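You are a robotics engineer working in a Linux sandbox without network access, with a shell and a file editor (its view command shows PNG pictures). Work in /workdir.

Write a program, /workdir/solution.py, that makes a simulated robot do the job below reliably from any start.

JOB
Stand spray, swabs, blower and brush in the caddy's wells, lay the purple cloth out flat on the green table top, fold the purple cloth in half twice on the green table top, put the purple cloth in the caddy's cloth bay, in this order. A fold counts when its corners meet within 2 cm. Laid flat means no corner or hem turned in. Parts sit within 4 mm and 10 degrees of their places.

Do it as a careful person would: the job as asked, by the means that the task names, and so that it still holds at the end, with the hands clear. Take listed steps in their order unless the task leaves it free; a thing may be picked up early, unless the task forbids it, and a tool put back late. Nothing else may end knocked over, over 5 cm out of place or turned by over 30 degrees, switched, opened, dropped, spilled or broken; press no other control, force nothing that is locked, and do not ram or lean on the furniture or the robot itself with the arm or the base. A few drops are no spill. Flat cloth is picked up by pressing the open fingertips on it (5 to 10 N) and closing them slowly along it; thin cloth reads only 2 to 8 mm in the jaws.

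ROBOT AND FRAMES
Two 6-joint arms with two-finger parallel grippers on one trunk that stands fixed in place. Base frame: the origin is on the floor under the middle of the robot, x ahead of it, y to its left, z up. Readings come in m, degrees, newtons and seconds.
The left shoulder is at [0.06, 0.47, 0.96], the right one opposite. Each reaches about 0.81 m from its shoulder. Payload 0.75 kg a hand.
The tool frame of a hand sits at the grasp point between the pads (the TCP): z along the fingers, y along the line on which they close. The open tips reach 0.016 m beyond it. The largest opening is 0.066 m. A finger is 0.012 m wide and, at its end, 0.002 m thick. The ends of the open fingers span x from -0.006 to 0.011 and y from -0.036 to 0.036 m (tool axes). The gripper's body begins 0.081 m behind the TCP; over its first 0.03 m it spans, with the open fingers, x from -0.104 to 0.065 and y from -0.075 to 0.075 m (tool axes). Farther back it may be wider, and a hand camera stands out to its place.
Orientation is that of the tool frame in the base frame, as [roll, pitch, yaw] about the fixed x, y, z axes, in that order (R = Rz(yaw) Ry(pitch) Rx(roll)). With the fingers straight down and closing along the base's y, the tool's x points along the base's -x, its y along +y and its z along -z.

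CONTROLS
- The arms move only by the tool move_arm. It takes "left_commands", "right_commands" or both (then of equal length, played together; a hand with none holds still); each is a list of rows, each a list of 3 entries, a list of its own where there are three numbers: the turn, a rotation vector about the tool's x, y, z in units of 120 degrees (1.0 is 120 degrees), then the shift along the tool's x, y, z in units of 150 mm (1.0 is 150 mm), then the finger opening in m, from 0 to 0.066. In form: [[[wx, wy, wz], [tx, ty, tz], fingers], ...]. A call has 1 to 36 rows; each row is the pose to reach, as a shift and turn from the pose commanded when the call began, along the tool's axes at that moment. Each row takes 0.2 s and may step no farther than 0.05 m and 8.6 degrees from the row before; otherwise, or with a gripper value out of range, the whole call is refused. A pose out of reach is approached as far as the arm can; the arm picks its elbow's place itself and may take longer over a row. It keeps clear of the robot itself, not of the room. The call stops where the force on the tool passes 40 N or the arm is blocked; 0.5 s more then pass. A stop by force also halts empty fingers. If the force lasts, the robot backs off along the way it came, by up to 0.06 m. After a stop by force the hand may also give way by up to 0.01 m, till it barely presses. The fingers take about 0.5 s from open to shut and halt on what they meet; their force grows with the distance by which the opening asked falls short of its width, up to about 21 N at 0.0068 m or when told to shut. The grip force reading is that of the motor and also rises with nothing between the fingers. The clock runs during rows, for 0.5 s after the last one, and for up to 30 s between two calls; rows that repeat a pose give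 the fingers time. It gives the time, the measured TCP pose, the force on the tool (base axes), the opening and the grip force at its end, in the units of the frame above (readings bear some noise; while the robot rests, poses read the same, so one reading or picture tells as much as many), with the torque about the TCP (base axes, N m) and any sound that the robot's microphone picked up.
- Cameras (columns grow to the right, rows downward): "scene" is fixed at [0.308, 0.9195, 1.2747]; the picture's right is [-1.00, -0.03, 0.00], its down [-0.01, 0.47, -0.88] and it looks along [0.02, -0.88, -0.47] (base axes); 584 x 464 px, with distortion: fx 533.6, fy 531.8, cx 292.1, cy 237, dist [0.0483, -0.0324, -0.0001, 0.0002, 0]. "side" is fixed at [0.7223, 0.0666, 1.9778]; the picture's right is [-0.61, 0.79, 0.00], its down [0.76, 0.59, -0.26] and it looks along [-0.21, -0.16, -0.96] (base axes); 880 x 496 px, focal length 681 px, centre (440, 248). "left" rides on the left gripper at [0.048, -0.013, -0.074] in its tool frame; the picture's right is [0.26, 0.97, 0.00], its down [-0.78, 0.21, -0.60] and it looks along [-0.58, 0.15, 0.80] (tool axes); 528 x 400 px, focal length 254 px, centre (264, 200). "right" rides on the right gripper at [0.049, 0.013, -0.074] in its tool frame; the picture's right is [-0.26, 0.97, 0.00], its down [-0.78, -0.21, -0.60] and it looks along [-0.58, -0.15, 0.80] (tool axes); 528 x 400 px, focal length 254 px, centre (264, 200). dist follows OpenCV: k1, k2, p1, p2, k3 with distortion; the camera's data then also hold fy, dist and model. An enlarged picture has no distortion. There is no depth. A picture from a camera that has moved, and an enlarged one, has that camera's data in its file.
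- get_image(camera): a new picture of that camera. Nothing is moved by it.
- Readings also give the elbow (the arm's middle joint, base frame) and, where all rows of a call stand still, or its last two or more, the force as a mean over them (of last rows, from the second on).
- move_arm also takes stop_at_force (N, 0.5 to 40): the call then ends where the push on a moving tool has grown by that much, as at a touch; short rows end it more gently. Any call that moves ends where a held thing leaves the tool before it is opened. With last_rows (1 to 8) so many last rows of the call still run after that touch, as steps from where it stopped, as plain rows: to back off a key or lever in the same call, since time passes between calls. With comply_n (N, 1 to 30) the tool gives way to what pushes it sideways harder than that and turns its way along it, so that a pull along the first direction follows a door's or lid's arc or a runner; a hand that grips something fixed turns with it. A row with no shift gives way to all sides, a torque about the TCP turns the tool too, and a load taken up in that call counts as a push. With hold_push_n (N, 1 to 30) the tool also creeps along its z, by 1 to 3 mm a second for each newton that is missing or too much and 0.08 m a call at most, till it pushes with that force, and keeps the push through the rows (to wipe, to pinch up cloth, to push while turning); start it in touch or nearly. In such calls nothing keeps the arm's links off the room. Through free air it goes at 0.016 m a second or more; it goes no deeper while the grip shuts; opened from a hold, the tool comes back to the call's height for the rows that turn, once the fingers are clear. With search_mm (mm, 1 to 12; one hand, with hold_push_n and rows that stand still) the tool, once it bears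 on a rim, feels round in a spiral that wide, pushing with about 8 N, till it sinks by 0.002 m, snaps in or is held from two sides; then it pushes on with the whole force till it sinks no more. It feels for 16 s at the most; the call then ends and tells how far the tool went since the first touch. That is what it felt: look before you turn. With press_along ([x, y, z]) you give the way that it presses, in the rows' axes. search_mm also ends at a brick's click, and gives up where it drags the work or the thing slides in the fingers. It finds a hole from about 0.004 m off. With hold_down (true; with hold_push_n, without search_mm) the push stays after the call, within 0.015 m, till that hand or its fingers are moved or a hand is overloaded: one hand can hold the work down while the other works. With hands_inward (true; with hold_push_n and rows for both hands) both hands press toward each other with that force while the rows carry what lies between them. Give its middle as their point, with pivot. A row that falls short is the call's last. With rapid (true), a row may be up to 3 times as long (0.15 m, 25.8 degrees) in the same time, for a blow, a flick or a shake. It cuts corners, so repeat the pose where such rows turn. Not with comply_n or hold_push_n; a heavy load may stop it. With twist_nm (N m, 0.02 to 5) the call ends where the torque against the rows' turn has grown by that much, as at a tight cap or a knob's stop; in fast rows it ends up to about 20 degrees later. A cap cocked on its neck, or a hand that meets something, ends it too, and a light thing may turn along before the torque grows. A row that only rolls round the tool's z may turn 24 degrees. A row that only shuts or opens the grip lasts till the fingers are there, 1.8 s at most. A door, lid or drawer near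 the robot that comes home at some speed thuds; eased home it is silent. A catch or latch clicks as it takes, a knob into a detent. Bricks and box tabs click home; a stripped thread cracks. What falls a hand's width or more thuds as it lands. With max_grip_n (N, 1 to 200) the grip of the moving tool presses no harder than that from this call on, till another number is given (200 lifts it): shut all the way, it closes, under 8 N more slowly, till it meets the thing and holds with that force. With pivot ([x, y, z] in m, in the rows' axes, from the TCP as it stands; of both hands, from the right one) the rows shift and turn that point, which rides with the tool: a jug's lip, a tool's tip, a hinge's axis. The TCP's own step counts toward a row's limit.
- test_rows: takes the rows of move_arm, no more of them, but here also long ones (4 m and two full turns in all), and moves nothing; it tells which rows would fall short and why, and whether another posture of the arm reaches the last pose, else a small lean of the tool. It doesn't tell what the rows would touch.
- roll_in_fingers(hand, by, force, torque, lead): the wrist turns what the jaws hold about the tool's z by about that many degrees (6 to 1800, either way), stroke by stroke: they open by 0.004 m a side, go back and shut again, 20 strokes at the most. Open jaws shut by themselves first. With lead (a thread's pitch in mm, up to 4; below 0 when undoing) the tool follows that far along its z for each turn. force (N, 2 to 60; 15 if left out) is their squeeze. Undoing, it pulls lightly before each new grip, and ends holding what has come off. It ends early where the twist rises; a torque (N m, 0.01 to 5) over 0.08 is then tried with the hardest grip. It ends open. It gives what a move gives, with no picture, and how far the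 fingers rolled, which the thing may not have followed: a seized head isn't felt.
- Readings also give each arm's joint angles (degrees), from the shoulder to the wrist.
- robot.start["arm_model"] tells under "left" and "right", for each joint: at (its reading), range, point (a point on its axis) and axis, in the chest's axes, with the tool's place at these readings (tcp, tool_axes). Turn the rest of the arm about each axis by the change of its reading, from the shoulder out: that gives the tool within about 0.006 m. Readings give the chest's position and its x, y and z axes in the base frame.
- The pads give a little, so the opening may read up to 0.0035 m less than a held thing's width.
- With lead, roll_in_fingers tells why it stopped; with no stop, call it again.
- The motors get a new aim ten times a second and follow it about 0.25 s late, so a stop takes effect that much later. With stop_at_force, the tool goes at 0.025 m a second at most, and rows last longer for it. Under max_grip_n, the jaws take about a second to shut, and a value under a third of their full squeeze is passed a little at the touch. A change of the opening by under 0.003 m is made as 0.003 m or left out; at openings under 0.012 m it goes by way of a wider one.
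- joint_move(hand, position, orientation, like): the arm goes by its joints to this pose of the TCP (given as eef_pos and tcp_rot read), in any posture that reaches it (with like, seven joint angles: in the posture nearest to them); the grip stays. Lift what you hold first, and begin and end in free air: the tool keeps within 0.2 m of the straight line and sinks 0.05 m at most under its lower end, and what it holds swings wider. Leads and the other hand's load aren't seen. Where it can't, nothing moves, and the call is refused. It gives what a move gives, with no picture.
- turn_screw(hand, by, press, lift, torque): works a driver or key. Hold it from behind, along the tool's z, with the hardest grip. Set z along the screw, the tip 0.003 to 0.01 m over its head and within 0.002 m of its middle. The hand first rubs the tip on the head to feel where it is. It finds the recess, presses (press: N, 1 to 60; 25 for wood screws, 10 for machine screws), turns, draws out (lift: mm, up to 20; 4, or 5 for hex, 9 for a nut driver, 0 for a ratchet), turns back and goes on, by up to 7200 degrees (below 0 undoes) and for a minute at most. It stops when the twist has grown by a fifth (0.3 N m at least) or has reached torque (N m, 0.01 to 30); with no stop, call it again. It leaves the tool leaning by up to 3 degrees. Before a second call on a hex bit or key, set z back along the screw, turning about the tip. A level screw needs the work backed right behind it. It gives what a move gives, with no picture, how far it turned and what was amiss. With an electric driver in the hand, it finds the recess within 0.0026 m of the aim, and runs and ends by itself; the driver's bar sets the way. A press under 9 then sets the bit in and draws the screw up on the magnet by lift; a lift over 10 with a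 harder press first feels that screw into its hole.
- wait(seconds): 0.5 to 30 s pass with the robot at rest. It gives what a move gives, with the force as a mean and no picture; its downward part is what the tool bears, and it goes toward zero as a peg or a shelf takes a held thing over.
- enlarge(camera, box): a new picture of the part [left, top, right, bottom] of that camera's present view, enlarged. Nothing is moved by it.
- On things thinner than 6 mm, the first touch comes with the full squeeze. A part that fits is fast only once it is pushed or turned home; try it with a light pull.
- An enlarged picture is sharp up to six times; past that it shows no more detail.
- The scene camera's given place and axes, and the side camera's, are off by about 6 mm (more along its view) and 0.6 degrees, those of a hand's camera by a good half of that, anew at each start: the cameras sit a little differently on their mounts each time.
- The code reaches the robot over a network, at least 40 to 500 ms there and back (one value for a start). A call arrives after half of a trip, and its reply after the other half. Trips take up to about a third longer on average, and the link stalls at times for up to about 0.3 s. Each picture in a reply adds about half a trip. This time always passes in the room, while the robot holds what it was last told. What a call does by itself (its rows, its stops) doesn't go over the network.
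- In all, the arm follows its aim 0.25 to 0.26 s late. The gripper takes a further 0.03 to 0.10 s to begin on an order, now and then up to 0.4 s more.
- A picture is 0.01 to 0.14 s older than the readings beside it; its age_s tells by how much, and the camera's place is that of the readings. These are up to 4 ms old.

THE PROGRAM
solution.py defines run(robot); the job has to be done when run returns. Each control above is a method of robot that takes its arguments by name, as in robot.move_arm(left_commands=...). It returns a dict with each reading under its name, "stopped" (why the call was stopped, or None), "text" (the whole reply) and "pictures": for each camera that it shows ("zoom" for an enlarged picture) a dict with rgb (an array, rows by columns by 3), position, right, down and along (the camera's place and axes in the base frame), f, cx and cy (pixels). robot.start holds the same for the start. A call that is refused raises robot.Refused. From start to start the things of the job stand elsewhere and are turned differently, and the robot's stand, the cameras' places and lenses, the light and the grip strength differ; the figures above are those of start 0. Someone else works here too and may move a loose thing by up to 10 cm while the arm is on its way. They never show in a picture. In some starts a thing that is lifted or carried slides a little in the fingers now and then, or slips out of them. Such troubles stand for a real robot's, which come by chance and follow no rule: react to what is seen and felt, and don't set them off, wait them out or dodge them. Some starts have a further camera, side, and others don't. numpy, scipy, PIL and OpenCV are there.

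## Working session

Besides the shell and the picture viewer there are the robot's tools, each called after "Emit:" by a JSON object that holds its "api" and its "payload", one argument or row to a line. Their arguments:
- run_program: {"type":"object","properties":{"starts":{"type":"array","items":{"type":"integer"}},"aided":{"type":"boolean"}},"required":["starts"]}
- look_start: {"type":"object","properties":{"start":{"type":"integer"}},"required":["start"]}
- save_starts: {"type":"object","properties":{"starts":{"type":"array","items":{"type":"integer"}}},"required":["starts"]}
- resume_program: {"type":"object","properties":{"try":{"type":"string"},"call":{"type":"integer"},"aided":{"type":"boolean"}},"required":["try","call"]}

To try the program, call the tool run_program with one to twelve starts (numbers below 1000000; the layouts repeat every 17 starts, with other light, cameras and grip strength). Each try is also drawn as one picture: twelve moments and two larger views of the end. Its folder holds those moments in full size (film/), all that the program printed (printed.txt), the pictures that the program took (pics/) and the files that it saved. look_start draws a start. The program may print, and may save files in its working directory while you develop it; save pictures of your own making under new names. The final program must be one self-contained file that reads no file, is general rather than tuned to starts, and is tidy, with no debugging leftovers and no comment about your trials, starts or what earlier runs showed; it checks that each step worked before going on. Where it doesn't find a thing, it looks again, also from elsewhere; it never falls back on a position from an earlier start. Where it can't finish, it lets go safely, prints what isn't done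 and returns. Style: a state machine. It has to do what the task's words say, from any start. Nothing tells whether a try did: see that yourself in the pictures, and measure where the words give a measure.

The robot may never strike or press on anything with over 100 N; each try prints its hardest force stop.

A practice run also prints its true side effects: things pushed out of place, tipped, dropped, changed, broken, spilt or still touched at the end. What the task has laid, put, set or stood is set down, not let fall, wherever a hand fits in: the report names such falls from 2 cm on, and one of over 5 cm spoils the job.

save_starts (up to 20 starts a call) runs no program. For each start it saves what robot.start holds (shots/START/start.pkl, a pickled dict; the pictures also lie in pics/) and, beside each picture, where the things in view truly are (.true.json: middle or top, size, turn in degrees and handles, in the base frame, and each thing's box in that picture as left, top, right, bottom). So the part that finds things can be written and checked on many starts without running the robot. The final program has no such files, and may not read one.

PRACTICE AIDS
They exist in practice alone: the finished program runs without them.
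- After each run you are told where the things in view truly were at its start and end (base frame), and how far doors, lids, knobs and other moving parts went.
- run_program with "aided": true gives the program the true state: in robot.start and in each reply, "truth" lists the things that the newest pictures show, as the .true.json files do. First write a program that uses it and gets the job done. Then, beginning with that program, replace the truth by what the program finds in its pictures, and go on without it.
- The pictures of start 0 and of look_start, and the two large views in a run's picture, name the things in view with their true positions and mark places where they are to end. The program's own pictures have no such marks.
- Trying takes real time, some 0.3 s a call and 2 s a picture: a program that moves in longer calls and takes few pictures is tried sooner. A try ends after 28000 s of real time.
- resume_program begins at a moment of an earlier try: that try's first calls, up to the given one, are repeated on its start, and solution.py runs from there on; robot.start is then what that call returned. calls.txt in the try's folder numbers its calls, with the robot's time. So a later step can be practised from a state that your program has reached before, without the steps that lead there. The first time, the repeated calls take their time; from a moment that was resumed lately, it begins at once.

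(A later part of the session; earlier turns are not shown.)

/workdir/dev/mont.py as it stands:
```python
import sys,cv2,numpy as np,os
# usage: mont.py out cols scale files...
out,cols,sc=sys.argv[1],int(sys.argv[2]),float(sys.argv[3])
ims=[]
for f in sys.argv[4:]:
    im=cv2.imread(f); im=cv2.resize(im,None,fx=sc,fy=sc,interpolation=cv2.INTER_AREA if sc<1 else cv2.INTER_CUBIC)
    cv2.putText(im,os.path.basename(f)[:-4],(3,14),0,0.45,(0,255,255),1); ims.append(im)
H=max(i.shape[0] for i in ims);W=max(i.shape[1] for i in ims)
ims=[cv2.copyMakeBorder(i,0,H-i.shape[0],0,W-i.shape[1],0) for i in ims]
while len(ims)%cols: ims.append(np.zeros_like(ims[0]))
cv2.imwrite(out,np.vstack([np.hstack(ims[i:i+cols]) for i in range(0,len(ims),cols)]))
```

```bash
cd /workdir && cat src/c_survey.py && cat exp/p2.py exp/p3.py exp/i3.py && sed -n 1,80p src/b_caddy.py
```

```text
# ------------------------------------------------------------------ getting to know the place

# points on the outside of a gripper, tool frame
HAND_BODY = np.array([[x, y, z] for x, y, z in
                      [(0.065, 0.0, -0.075), (0.03, 0.075, -0.081), (0.03, -0.075, -0.081), (-0.04, 0.075, -0.081),
                       (-0.04, -0.075, -0.081), (-0.104, 0.03, -0.081), (-0.104, -0.03, -0.081),
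                       (-0.14, 0.03, -0.14), (-0.14, -0.03, -0.14), (-0.11, 0.0, -0.2), (0.04, 0.0, -0.14),
                       (0.04, 0.0, -0.2)]])


@functools.lru_cache(64)
def hand_skin(opening):
    """Points all over the fingers and the lower side of a gripper, tool frame."""
    back = np.linspace(0, 0.097, 9)
    fingers = [np.c_[x, side * y, 0.016 - back] for side in (-1, 1)
               for x in (-0.006 - 0.15 * back, 0.011 + 0.15 * back)
               for y in (opening / 2 + 0 * back, opening / 2 + 0.003 + 0.36 * back)]
    rail = [(x, y, -0.081) for x in np.linspace(-0.04, 0.03, 5) for y in np.linspace(-0.075, 0.075, 11)]
    bracket = [(x, y, -0.081) for x in np.linspace(-0.104, -0.055, 4) for y in np.linspace(-0.03, 0.03, 5)]
    camera = [(x, y, -0.068) for x in (0.04, 0.055, 0.068) for y in np.linspace(-0.036, 0.036, 5)]
    return np.concatenate(fingers + [rail, bracket, camera, HAND_BODY])


class Site:
    """What is known of the place, and the free moves within it."""

    SAFE_Z = TABLE_Z + 0.19
    STAND_X, STAND_Z = 0.18, 0.833      # the front and the top of the plate that the arms stand on

    def __init__(self, rig):
        self.rig, self.arms = rig, rig.arms
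        self.caddy = self.table = None
        self.plain = {hand: View(rig.start["pictures"][hand]) for hand in HANDS}
        self.fingers = {}
        self.views = []
        self.things = {}
        self.balance = {hand: np.ones(3, np.float32) for hand in HANDS}

    def look(self, hand, around=None):
        """A picture from the hand, enlarged to the given points if there are any."""
        arm = self.arms[hand]
        box = None
        if around is not None:
            pixels = self.plain[hand].placed(arm.camera(arm.q, arm.read @ arm.mount)).project(around)
            size = np.array(self.plain[hand].rgb.shape[1::-1])
            half = np.clip((np.ptp(pixels, axis=0) / size).max(), 0.2, 1.0) * size / 2
            middle = np.clip((pixels.min(0) + pixels.max(0)) / 2, half, size - half)
            box = np.r_[middle - half, middle + half]
        view = self.rig.look(hand, box)
        view.balance = self.balance[hand]
        if hand in self.fingers:
            fingers = np.uint8(self.fingers[hand])
            if view.width < OPEN - 0.003:
                cv2.fillConvexPoly(fingers, cv2.convexHull(cv2.findNonZero(fingers)), 1)
            scale = view.f / self.plain[hand].f
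            shift = view.centre - scale * self.plain[hand].centre
            view.hidden = cv2.warpAffine(fingers, np.c_[scale * np.eye(2), shift],
                                         view.rgb.shape[1::-1], flags=cv2.INTER_NEAREST) > 0
        return view

    def clear_of_walls(self, pose, gap=0.015):
        body = pose.point(HAND_BODY)
        if self.table is None:
            return body[:, 0].max() < self.caddy.pose.p[0] + 0.22
        return body[:, 0].max() < self.table.high[0] - gap and body[:, 1].min() > self.table.low[1] + gap

    def clear_of_stand(self, pose, opening, gap=0.01):
        body = pose.point(hand_skin(opening))
        return bool(np.all((body[:, 0] > self.STAND_X + gap) | (body[:, 2] > self.STAND_Z + gap)))

    def allows(self, hand, *poses, opening=OPEN):
        return all(self.clear_of_walls(pose) and self.clear_of_stand(pose, opening) and self.arms[hand].reaches(pose)
                   for pose in poses)

    def room(self, points, but=None):
        """How far the points keep from the caddy and from the things."""
        local = self.caddy.pose.local(points)
        tray = np.linalg.norm(np.maximum(abs(local) - [*Caddy.HALF, Caddy.INSERT_Z], 0), axis=1).min()
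        return min([tray] + [thing.gap(points) for name, thing in self.things.items() if name != but])

    def move(self, hand, *poses, **options):
        stopped = self.rig.go(hand, *poses, **options)
        if stopped:
            raise Trouble(f"the {hand} hand was stopped on its way ({stopped})")
        arm = self.arms[hand]
        if norm(arm.read.p - arm.aim.p) > 0.035:
            arm.aim = arm.read
            raise Trouble(f"the {hand} hand did not get where it was sent")

    def travel(self, hand, pose, opening=None, height=SAFE_Z, step=0.045):
        """Goes to the pose, by way of a safe height."""
        arm, here = self.arms[hand], self.rig.aimed(hand)
        way = []
        if norm(here.tip[:2] - pose.tip[:2]) > 0.03:
            for end in (here, pose):
                if end.tip[2] < height - 0.01:
                    way.append(arm.drawn_in(end.shifted(UP * (height - end.tip[2]))))
        self.move(hand, *way, pose, opening=opening, step=step)

    def park(self, hand):
        tip = [0.33, 0.44 * np.sign(self.arms[hand].shoulder[1]), TABLE_Z + 0.3]
        if norm(self.arms[hand].pose.tip - tip) > 0.03:
            self.travel(hand, tip_pose(tip, hand_axes(0)), opening=OPEN)

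    def use(self, hand):
        """Gets the other hand out of this one's way."""
        self.park("left" if hand == "right" else "right")

    def viewpoint(self, hand, target, yaw, lean, distance):
        """A pose from which the hand's camera shows the target beyond the fingertips."""
        axes = hand_axes(yaw, lean)
        line = unit([-0.3, 0.0, 1.0])
        return Pose(target - axes @ (self.arms[hand].mount.p + distance * line), axes)

    def survey(self):
        """Finds caddy and table, and learns from the caddy how far off the arms' readings are."""
        self.caddy = self.find_caddy()
        sightings, corners = [], {}
        for hand in HANDS:
            self.use(hand)
            views = []
            for pose in self.caddy_viewpoints(hand):
                self.travel(hand, pose)
                views.append(self.look(hand))
            fingers = finger_pixels(views)
            self.fingers[hand] = ndimage.binary_dilation(fingers, iterations=3)
            corners[hand] = (views[0], finger_corners(self.arms[hand], views[0], fingers))
            green = np.median(np.concatenate([view.rgb[is_green(view.rgb)] for view in views]), axis=0)
            self.balance[hand] = np.float32(TABLE_TINT / green)
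            for view in views:
                view.hidden, view.balance = self.fingers[hand], self.balance[hand]
            if hand == "left":
                self.caddy = Caddy.search(views) or self.caddy
            fits = [fit for fit in (self.caddy.align(v, Caddy.WELLS) for v in views) if fit]
            if len(fits) < 4:
                raise Trouble(f"the {hand} camera did not see the caddy well")
            sightings += fits
            self.views += views
        self.caddy = calibrate(self.arms, self.caddy, sightings, corners)
        self.refresh_views()
        fits = [fit for fit in (self.caddy.align(v, Caddy.WELLS, rough=False) for v in self.views) if fit]
        self.caddy = calibrate(self.arms, self.caddy, fits, corners)
        self.refresh_views()
        DEV.show("calib", len(sightings), len(fits), self.caddy.place)  # DEV
        DEV.show("calib miss", np.array([np.median(abs(m(v.placed(v.arm.camera(v.q, v.read)), self.caddy))) for v, m in fits]))  # DEV
        for tip, yaw in (([0.3, -0.25, 0.36], 10), ([0.3, -0.38, 0.36], -40)):
            self.travel("right", tip_pose(np.add(tip, UP * TABLE_Z), hand_axes(yaw)))
            self.views.append(self.look("right"))
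        self.table = Table(self.views, self.caddy)
        [DEV.view("survey", v) for v in self.views]  # DEV
        DEV.show("table", self.table.low, self.table.high)  # DEV

    def refresh_views(self):
        for view in self.views:
            view.pose = view.arm.camera(view.q, view.read)

    def find_caddy(self):
        caddy = Caddy.search(list(self.plain.values()))
        if caddy is None:
            for hand in HANDS:
                self.park(hand)
            height, width = self.rig.start["pictures"]["scene"]["rgb"].shape[:2]
            caddy = Caddy.search([self.rig.look("scene", (0, 0, width, height))])
        if caddy is None:
            raise Trouble("the caddy was not found")
        return caddy

    def caddy_viewpoints(self, hand):
        """Poses from which the hand sees the caddy, as different from each other as they can be."""
        arm, poses = self.arms[hand], []
        target = self.caddy.pose.p
        for swing in range(-80, 81, 20):
            for lean in (-15, 0, 15, 30, 45):
                for distance in (0.29, 0.35, 0.42, 0.5):
                    pose = self.viewpoint(hand, target, arm.bearing(target) + swing, lean, distance)
                    if (pose.tip[2] > self.SAFE_Z - 0.02 and pose.p[0] > 0.27 and abs(pose.p[1]) < 0.4
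                            and pose.p[1] * np.sign(arm.shoulder[1]) > -0.12 and self.allows(hand, pose)):
                        poses.append(pose)
        if len(poses) < 5:
            raise Trouble(f"the {hand} hand cannot get a view of the caddy")
        angles = np.array([arm.solve(pose) for pose in poses]) * [2, 2, 2, 1.5, 1.5, 0.7]
        chosen = [int(np.argmax(np.linalg.norm(angles - angles.mean(0), axis=1)))]
        while len(chosen) < min(8, len(poses)):
            chosen.append(int(np.linalg.norm(angles[:, None] - angles[chosen], axis=2).min(1).argmax()))
        return [poses[i] for i in sorted(chosen)]
def pinch2(H,hand,x,y,yaw,lean,gap,push,rows,plain=False):
    site=H.site; arm=site.arms[hand]; rig=site.rig
    pose=tip_pose([x,y,TABLE_Z],hand_axes(yaw,lean)); H.touch(hand,pose,gap,push); t=DEV.time; w=[]
    if plain: rig.set_fingers({hand:0},rows=rows)
    else: H.pressing(hand,[((0,0),o) for o in np.linspace(gap,0,rows+1)[1:]],push)
    w.append((arm.width,arm.squeeze,round(DEV.time-t,1),arm.force.tolist()))
    H.rise(hand,.03); w.append((arm.width,arm.squeeze,round(arm.pose.tip[2]-TABLE_Z,3))); print(hand,gap,push,rows,plain,w)
def ws(site): print('   w',[(a.width,a.squeeze) for a in site.arms.values()])
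def draw(H,way,grow=.004,snaps=()):
    """way: list of legs, each a list of (left xy, heading of line, height)"""
    site=H.site; a,b=(site.arms[h].pose.tip[:2] for h in HANDS); axes=[site.arms[h].pose.R for h in HANDS]; span=norm(b-a)+grow; l0=heading(b-a)
    def pair(p,line,h):
        if p is None: p,line=a,l0
        return H.both_aloft([at(p,TABLE_Z+h),at(p+span*direction(line),TABLE_Z+h)],[spin(line-l0)@R for R in axes])
    for i,leg in enumerate(way):
        H.together([pair(*m) for m in leg]); 
        if i<len(snaps): DEV.snap(*snaps[i]); ws(site)
def letgo(H):
    H.site.rig.set_fingers(dict.fromkeys(HANDS, 0.02), rows=2)
    H.site.rig.follow({hand: [arm.drawn_in(H.site.rig.aimed(hand).shifted(0.08 * UP))] for hand, arm in H.arms.items()}, step=0.025)
def run(robot):
    robot=Spy(robot); DEV.attach(robot); job=Job(robot)
    try: job.run(job.survey)
    except GiveUp as e: print('GIVEUP',e)
    print('END seated',job.stocker.seated,'call',DEV.calls,'t',DEV.time)
# ------------------------------------------------------------------ the caddy and the table

TABLE_Z = 0.74
FINGER_CORNERS = np.array([[0.008, -0.0333, 0.016], [0.008, 0.0333, 0.016]])


def rounded_outline(half_x, half_y, radius, step):
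    """Points and outward normals of a rectangle with round corners."""
    points, normals = [], []
    for k, corner in enumerate([(1, 1), (-1, 1), (-1, -1), (1, -1)]):
        for angle in (15, 45, 75):
            normals.append(direction(90 * k + angle))
            points.append(np.multiply(corner, [half_x - radius, half_y - radius]) + radius * normals[-1])
    for side in (-1, 1):
        for y in np.arange(radius + 0.002 - half_y, half_y - radius, step):
            points.append([side * half_x, y])
            normals.append([side, 0])
        for x in np.arange(radius + 0.002 - half_x, half_x - radius, step):
            points.append([x, side * half_y])
            normals.append([0, side])
    return np.array(points), np.array(normals, float)


def top_view(views, masks, xs, ys, z):
    """The mean of the views' masks on a level grid, and how many views see each cell."""
    grid = np.stack(np.broadcast_arrays(xs[None], ys[:, None], z), -1)
    total = seen = 0
    for view, mask in zip(views, masks):
        total = total + view.sample(mask * ~view.hidden, grid)
        seen = seen + view.sample(~view.hidden, grid)
    return total / np.maximum(seen, 0.5), seen


class Caddy:
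    """The yellow tray. Its frame lies on the table under its middle, y toward the wells."""

    HALF = (0.105, 0.17)
    RIM_Z, INSERT_Z, FLOOR_Z = 0.026, 0.022, 0.004
    WALL, DIVIDER_Y, FILLET = 0.0042, 0.0425, 0.009
    WELL_Y = 0.1345
    WELLS = {"spray": (0.0759, 0.0181), "swabs": (0.0269, 0.0232),
             "blower": (-0.0289, 0.015), "brush": (-0.0788, 0.012)}
    BAY, BAY_HALF = (0.0, -0.064), 0.101

    def __init__(self, x, y, yaw):
        self.place = np.array([x, y, yaw])
        self.pose = Pose([x, y, TABLE_Z], turn(UP * yaw))

    def well(self, name, z=INSERT_Z):
        return self.pose.point([self.WELLS[name][0], self.WELL_Y, z])

    def gap(self, points):
        """How far the points keep from the tray; the bay is hollow."""
        local = self.pose.local(points)
        outside = np.linalg.norm(np.maximum(abs(local) - [*self.HALF, self.RIM_Z], 0), axis=1)
        wall = (self.BAY_HALF - abs(local[:, :2] - self.BAY)).min(1)
        inside = np.minimum(local[:, 2] - self.FLOOR_Z, np.hypot(wall, np.maximum(local[:, 2] - self.RIM_Z, 0)))
        return np.where(wall > 0, inside, outside).min()

    @classmethod
    def search(cls, views):
        """Finds the caddy roughly, anywhere before the robot."""
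        cell = 0.005
        xs, ys = np.arange(-0.05, 1.1, cell), np.arange(-0.9, 0.9, cell)
        yellow = top_view(views, [is_yellow(v.rgb) for v in views], xs, ys, TABLE_Z + 0.02)[0]
        green = top_view(views, [is_green(v.rgb) for v in views], xs, ys, TABLE_Z + 0.02)[0]
        span = np.arange(-45, 46) * cell
        a, b = np.meshgrid(span, span)
        best = (0.0, None)
        for yaw in np.radians(np.arange(0, 360, 4)):
            u, v = a * np.cos(yaw) + b * np.sin(yaw), b * np.cos(yaw) - a * np.sin(yaw)
            inside = (abs(u) < cls.HALF[0]) & (abs(v) < cls.HALF[1])
            around = (abs(u) < cls.HALF[0] + 0.03) & (abs(v) < cls.HALF[1] + 0.03)
            dark = (abs(u) < cls.HALF[0] - cls.WALL) & (v > cls.DIVIDER_Y) & (v < cls.HALF[1] - cls.WALL)
            score = (cv2.matchTemplate(yellow, np.float32(2 * (inside & ~dark) - 1 * around), cv2.TM_CCORR)
                     + cv2.matchTemplate(green, np.float32(1 * around - 2 * inside), cv2.TM_CCORR))
            j, i = np.unravel_index(score.argmax(), score.shape)
            if score[j, i] > best[0]:
                best = (score[j, i], (xs[i + 45], ys[j + 45], np.radians(wrap(np.degrees(yaw)))))
        return cls(*best[1]) if best[0] * cell ** 2 > 0.018 else None
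```

```bash
cd /workdir && cat dev/show.sh && ls runs | tail -30 && dev/show.sh 048_start3 3 1 && tail -30 runs/040_start3/solution.py && tail -20 runs/042_start3/solution.py
```

```text
#!/bin/bash
# show.sh run_dir cols scale [glob]
python3 /workdir/dev/mont.py /workdir/dev/m.png $2 $3 $(ls /workdir/runs/$1/${4:-d*}.png)
024_start2
024_start8
025_start0
025_start2
025_start4
025_start8
026_start5
026_start8
027_start3
028_start3
029_start3
030_start3
031_start4
032_start3
033_start3
034_start3
035_start3
036_start3
037_start3
038_start3
039_start3
040_start3
041_start3
042_start3
043_start3
044_start4
045_start3
046_start4
047_start3
048_start3


def pinch2(H,hand,x,y,yaw,lean,gap,push,rows,plain=False):
    site=H.site; arm=site.arms[hand]; rig=site.rig
    pose=tip_pose([x,y,TABLE_Z],hand_axes(yaw,lean)); H.touch(hand,pose,gap,push); t=DEV.time; w=[]
    if plain: rig.set_fingers({hand:0},rows=rows)
    else: H.pressing(hand,[((0,0),o) for o in np.linspace(gap,0,rows+1)[1:]],push)
    w.append((arm.width,arm.squeeze,round(DEV.time-t,1),arm.force.tolist()))
    H.rise(hand,.03); w.append((arm.width,arm.squeeze,round(arm.pose.tip[2]-TABLE_Z,3))); print(hand,gap,push,rows,plain,w)
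def ws(site): print('   w',[(a.width,a.squeeze) for a in site.arms.values()])


def edge(fp,p,way):
    way=np.array(way,float); pts=fp.outline[abs((fp.outline-p)@[way[1],-way[0]])<.003]; return pts[(pts@way).argmax()]
def regrasp(H,hand,p,yaw,lean,gap=.05,out=.008,tilt=7):
    site=H.site; rig=site.rig; arm=site.arms[hand]
    R=turn(np.radians(-tilt)*np.array([0,1.,0]))@hand_axes(yaw,lean); pose=tip_pose(at(p+(gap/2-out,0),TABLE_Z+.006),R)
    print('tips z',[round(pose.point([0,s*gap/2,.016])[2]-TABLE_Z,4) for s in(-1,1)],[round(pose.point([0,s*gap/2,.016])[0],3) for s in(-1,1)])
    H.touch(hand,pose,gap,4); DEV.save('pre',site.look(hand).rgb*1.4)
    H.pressing(hand,[((0,0),o) for o in np.linspace(gap,0,5)[1:]],4); H.rise(hand,.03); DEV.save('got',site.look(hand).rgb*1.4); ws(site)
def run(robot):
    robot=Spy(robot); site=dev_site(robot); H=ClothHands(site); S=Spreader(H); F=Folder(S); rig=site.rig
    pinch2(H,'right',.476,-.135,-90,0,.064,8,4,True)
    pinch2(H,'left',.479,-.028,-90,40,.064,8,4,True)
    F.draw_down(S.home+(.03,-.02),-90,np.array([-1.,0])); DEV.snap('end')
    fp=H.scan(); print('CALL',DEV.calls)
    a=edge(fp,fp.middle+(0,.05),(-1,0)); b=edge(fp,fp.middle-(0,.05),(-1,0)); print(a,b)
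    regrasp(H,'right',b,90,36); regrasp(H,'left',a,-90,36)
    F.draw_down(site.caddy.pose.point([-.07,-.064+.05,0])[:2],-90,np.array([-1.,0])); site.park('right'); site.park('left'); DEV.snap('bay',centre=[.5,.1,.74],half=.2)
    print('END',DEV.calls)
    def pair(p,line,h):
        if p is None: p,line=a,l0
        return H.both_aloft([at(p,TABLE_Z+h),at(p+span*direction(line),TABLE_Z+h)],[spin(line-l0)@R for R in axes])
    for i,leg in enumerate(way):
        H.together([pair(*m) for m in leg]); 
        if i<len(snaps): DEV.snap(*snaps[i]); ws(site)
def letgo(H):
    H.site.rig.set_fingers(dict.fromkeys(HANDS, 0.02), rows=2)
    H.site.rig.follow({hand: [arm.drawn_in(H.site.rig.aimed(hand).shifted(0.08 * UP))] for hand, arm in H.arms.items()}, step=0.025)


def run(robot):
    robot=Spy(robot); site=dev_site(robot); H=ClothHands(site); S=Spreader(H); F=Folder(S); rig=site.rig
    x=.472; near=site.table.low[0]+.006; print(near)
    pinch2(H,'right',x,-.139,-90,0,.064,8,4,True)
    pinch2(H,'left',x+.003,-.024,-90,40,.064,8,4,True)
    P=lambda dx,h:(np.array([near+dx,-.03]),-90,h)
    draw(H,[[(None,0,.08),(None,0,.16)],[P(-.035,.16),P(-.035,.07)],[P(.02,.05),P(.07,.04)],[P(.14,.03),P(.17,.014)]],snaps=[('up','scene'),('edge','scene'),('on','scene')])
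    letgo(H); site.park('right'); site.park('left'); DEV.snap('end',centre=[.4,-.1,.74],half=.16)
    print('END',DEV.calls)
```

View /workdir/start0/pics/000_scene.png

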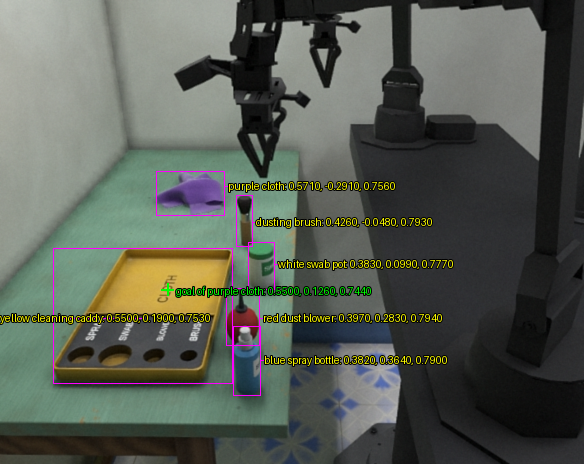

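View /workdir/dev/m.png

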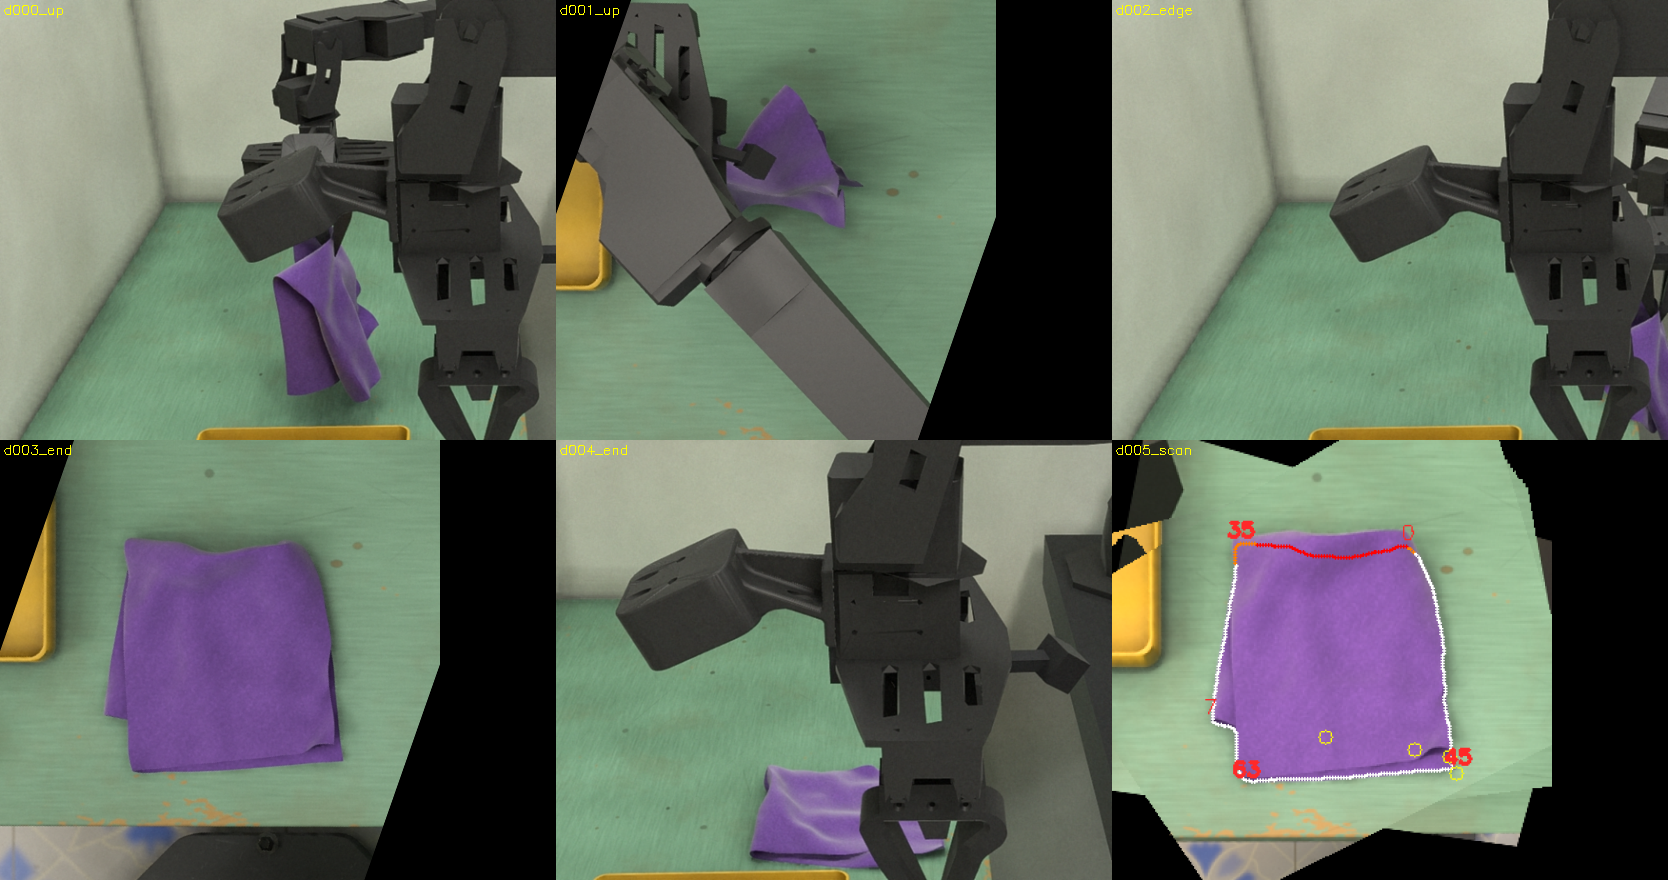

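```bash
cd /workdir && ls runs/047_start3 runs/045_start3 runs/042_start3 runs/036_start3 | head -120; cat runs/047_start3/printed.txt; cat runs/042_start3/printed.txt; dev/show.sh 047_start3 4 0.9
```

```text
runs/036_start3:
calls.txt
d000_iron.png
d001_iron.png
d002_scan.png
d003_up.png
d004_hang.png
d005_down.png
d006_scan.png
d007_up.png
d008_hang.png
d009_down.png
d010_scan.png
film
film.png
pics
printed.txt
solution.py
state.pkl
v001_scan.pkl
v002_scan.pkl
v003_scan.pkl
v004_scan.pkl
v005_scan.pkl
v006_scan.pkl
v007_scan.pkl
v008_scan.pkl
v009_scan.pkl

runs/042_start3:
calls.txt
d000_up.png
d001_edge.png
d002_on.png
d003_end.png
film
film.png
pics
printed.txt
solution.py
state.pkl

runs/045_start3:
calls.txt
d000_scan.png
d001_scan.png
film
film.png
pics
printed.txt
solution.py
state.pkl
v001_scan.pkl
v002_scan.pkl
v003_scan.pkl
v004_scan.pkl
v005_scan.pkl
v006_scan.pkl

runs/047_start3:
calls.txt
d000_scan.png
d001_scan.png
d002_hang.png
d003_laid.png
d004_scan.png
d005_end.png
film
film.png
pics
printed.txt
solution.py
state.pkl
v001_scan.pkl
v002_scan.pkl
v003_scan.pkl
v004_scan.pkl
v005_scan.pkl
v006_scan.pkl
v007_scan.pkl
v008_scan.pkl
v009_scan.pkl
   scan d000 area 1.01  open 0.93 [[292, -282, 7], [356, -28, 11], [613, 16, 1], [559, -251, 1]]
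   pair #2+4 q0.42 #3+42 q0.00 False
   shift [ 0.    -0.035]
   scan d001 area 1.02  open 0.94 [[284, -305, 7], [357, -50, 10], [609, -9, 1], [562, -271, 1]]
   pair #2+5 q0.42 #3+51 q0.00 False
   pair #1+34 q0.00 #2+5 q0.42 True
   pinch left [ 0.352 -0.051] yaw 4 lean 30 0.0019
   pinch right [ 0.591 -0.032] yaw 28 lean 37 0.0019
   stretch 0.240 0.247
  snap 2 hang [[0.357, 0.009, 0.839], [0.379, -0.019, 1.105], [0.401, -0.288, 1.08], [0.388, -0.235, 0.846]] 0.11 1.105 {}
  snap 3 laid [[0.273, 0.05, 0.747], [0.512, -0.02, 0.763], [0.534, -0.288, 0.755], [0.268, -0.253, 0.717]] 0.81 0.77 {}
   laid False short 0.072 t 504.7
   scan d004 area 0.93  open 0.85 [[311, 18, 10], [571, -8, 19], [631, -268, 3], [325, -256, 1]]
  snap 5 end [[0.313, 0.015, 0.75], [0.573, -0.01, 0.759], [0.634, -0.27, 0.743], [0.328, -0.259, 0.741]] 0.85 0.764 {}
END 60
0.28200000000000003
right 0.064 8 4 True [(0.0029, 30.9, 2.2, [-0.8, -0.3, 10.1]), (0.0029, 31.0, np.float64(0.008))]
   !! move_arm stopped in row 1 (left hand): the force on the tool passed its limit at 40 N (the readings are from after the  []
left 0.064 8 4 True [(0.0448, 0.0, 0.8, [-3.2, 1.9, 0.9]), (0.0017, 31.0, np.float64(0.025))]
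  snap 0 up [[0.493, -0.174, 0.765], [0.424, -0.173, 0.789], [0.453, -0.176, 0.759], [0.484, -0.167, 0.766]] 0.09 0.915 {}
   w [(0.0017, 31.1), (0.0029, 30.9)]
  snap 1 edge [[0.277, -0.175, 0.691], [0.216, -0.181, 0.715], [0.234, -0.178, 0.687], [0.267, -0.168, 0.693]] 0.07 0.843 {}
   w [(0.0019, 30.7), (0.0029, 31.1)]
  snap 2 on [[0.272, -0.183, 0.711], [0.25, -0.186, 0.758], [0.251, -0.187, 0.715], [0.263, -0.178, 0.71]] 0.19 0.811 {}
   w [(0.0019, 30.5), (0.0029, 30.9)]
  snap 3 end [[0.337, -0.188, 0.741], [0.36, -0.19, 0.771], [0.333, -0.191, 0.746], [0.333, -0.182, 0.744]] 0.26 0.772 {}
END 24
```

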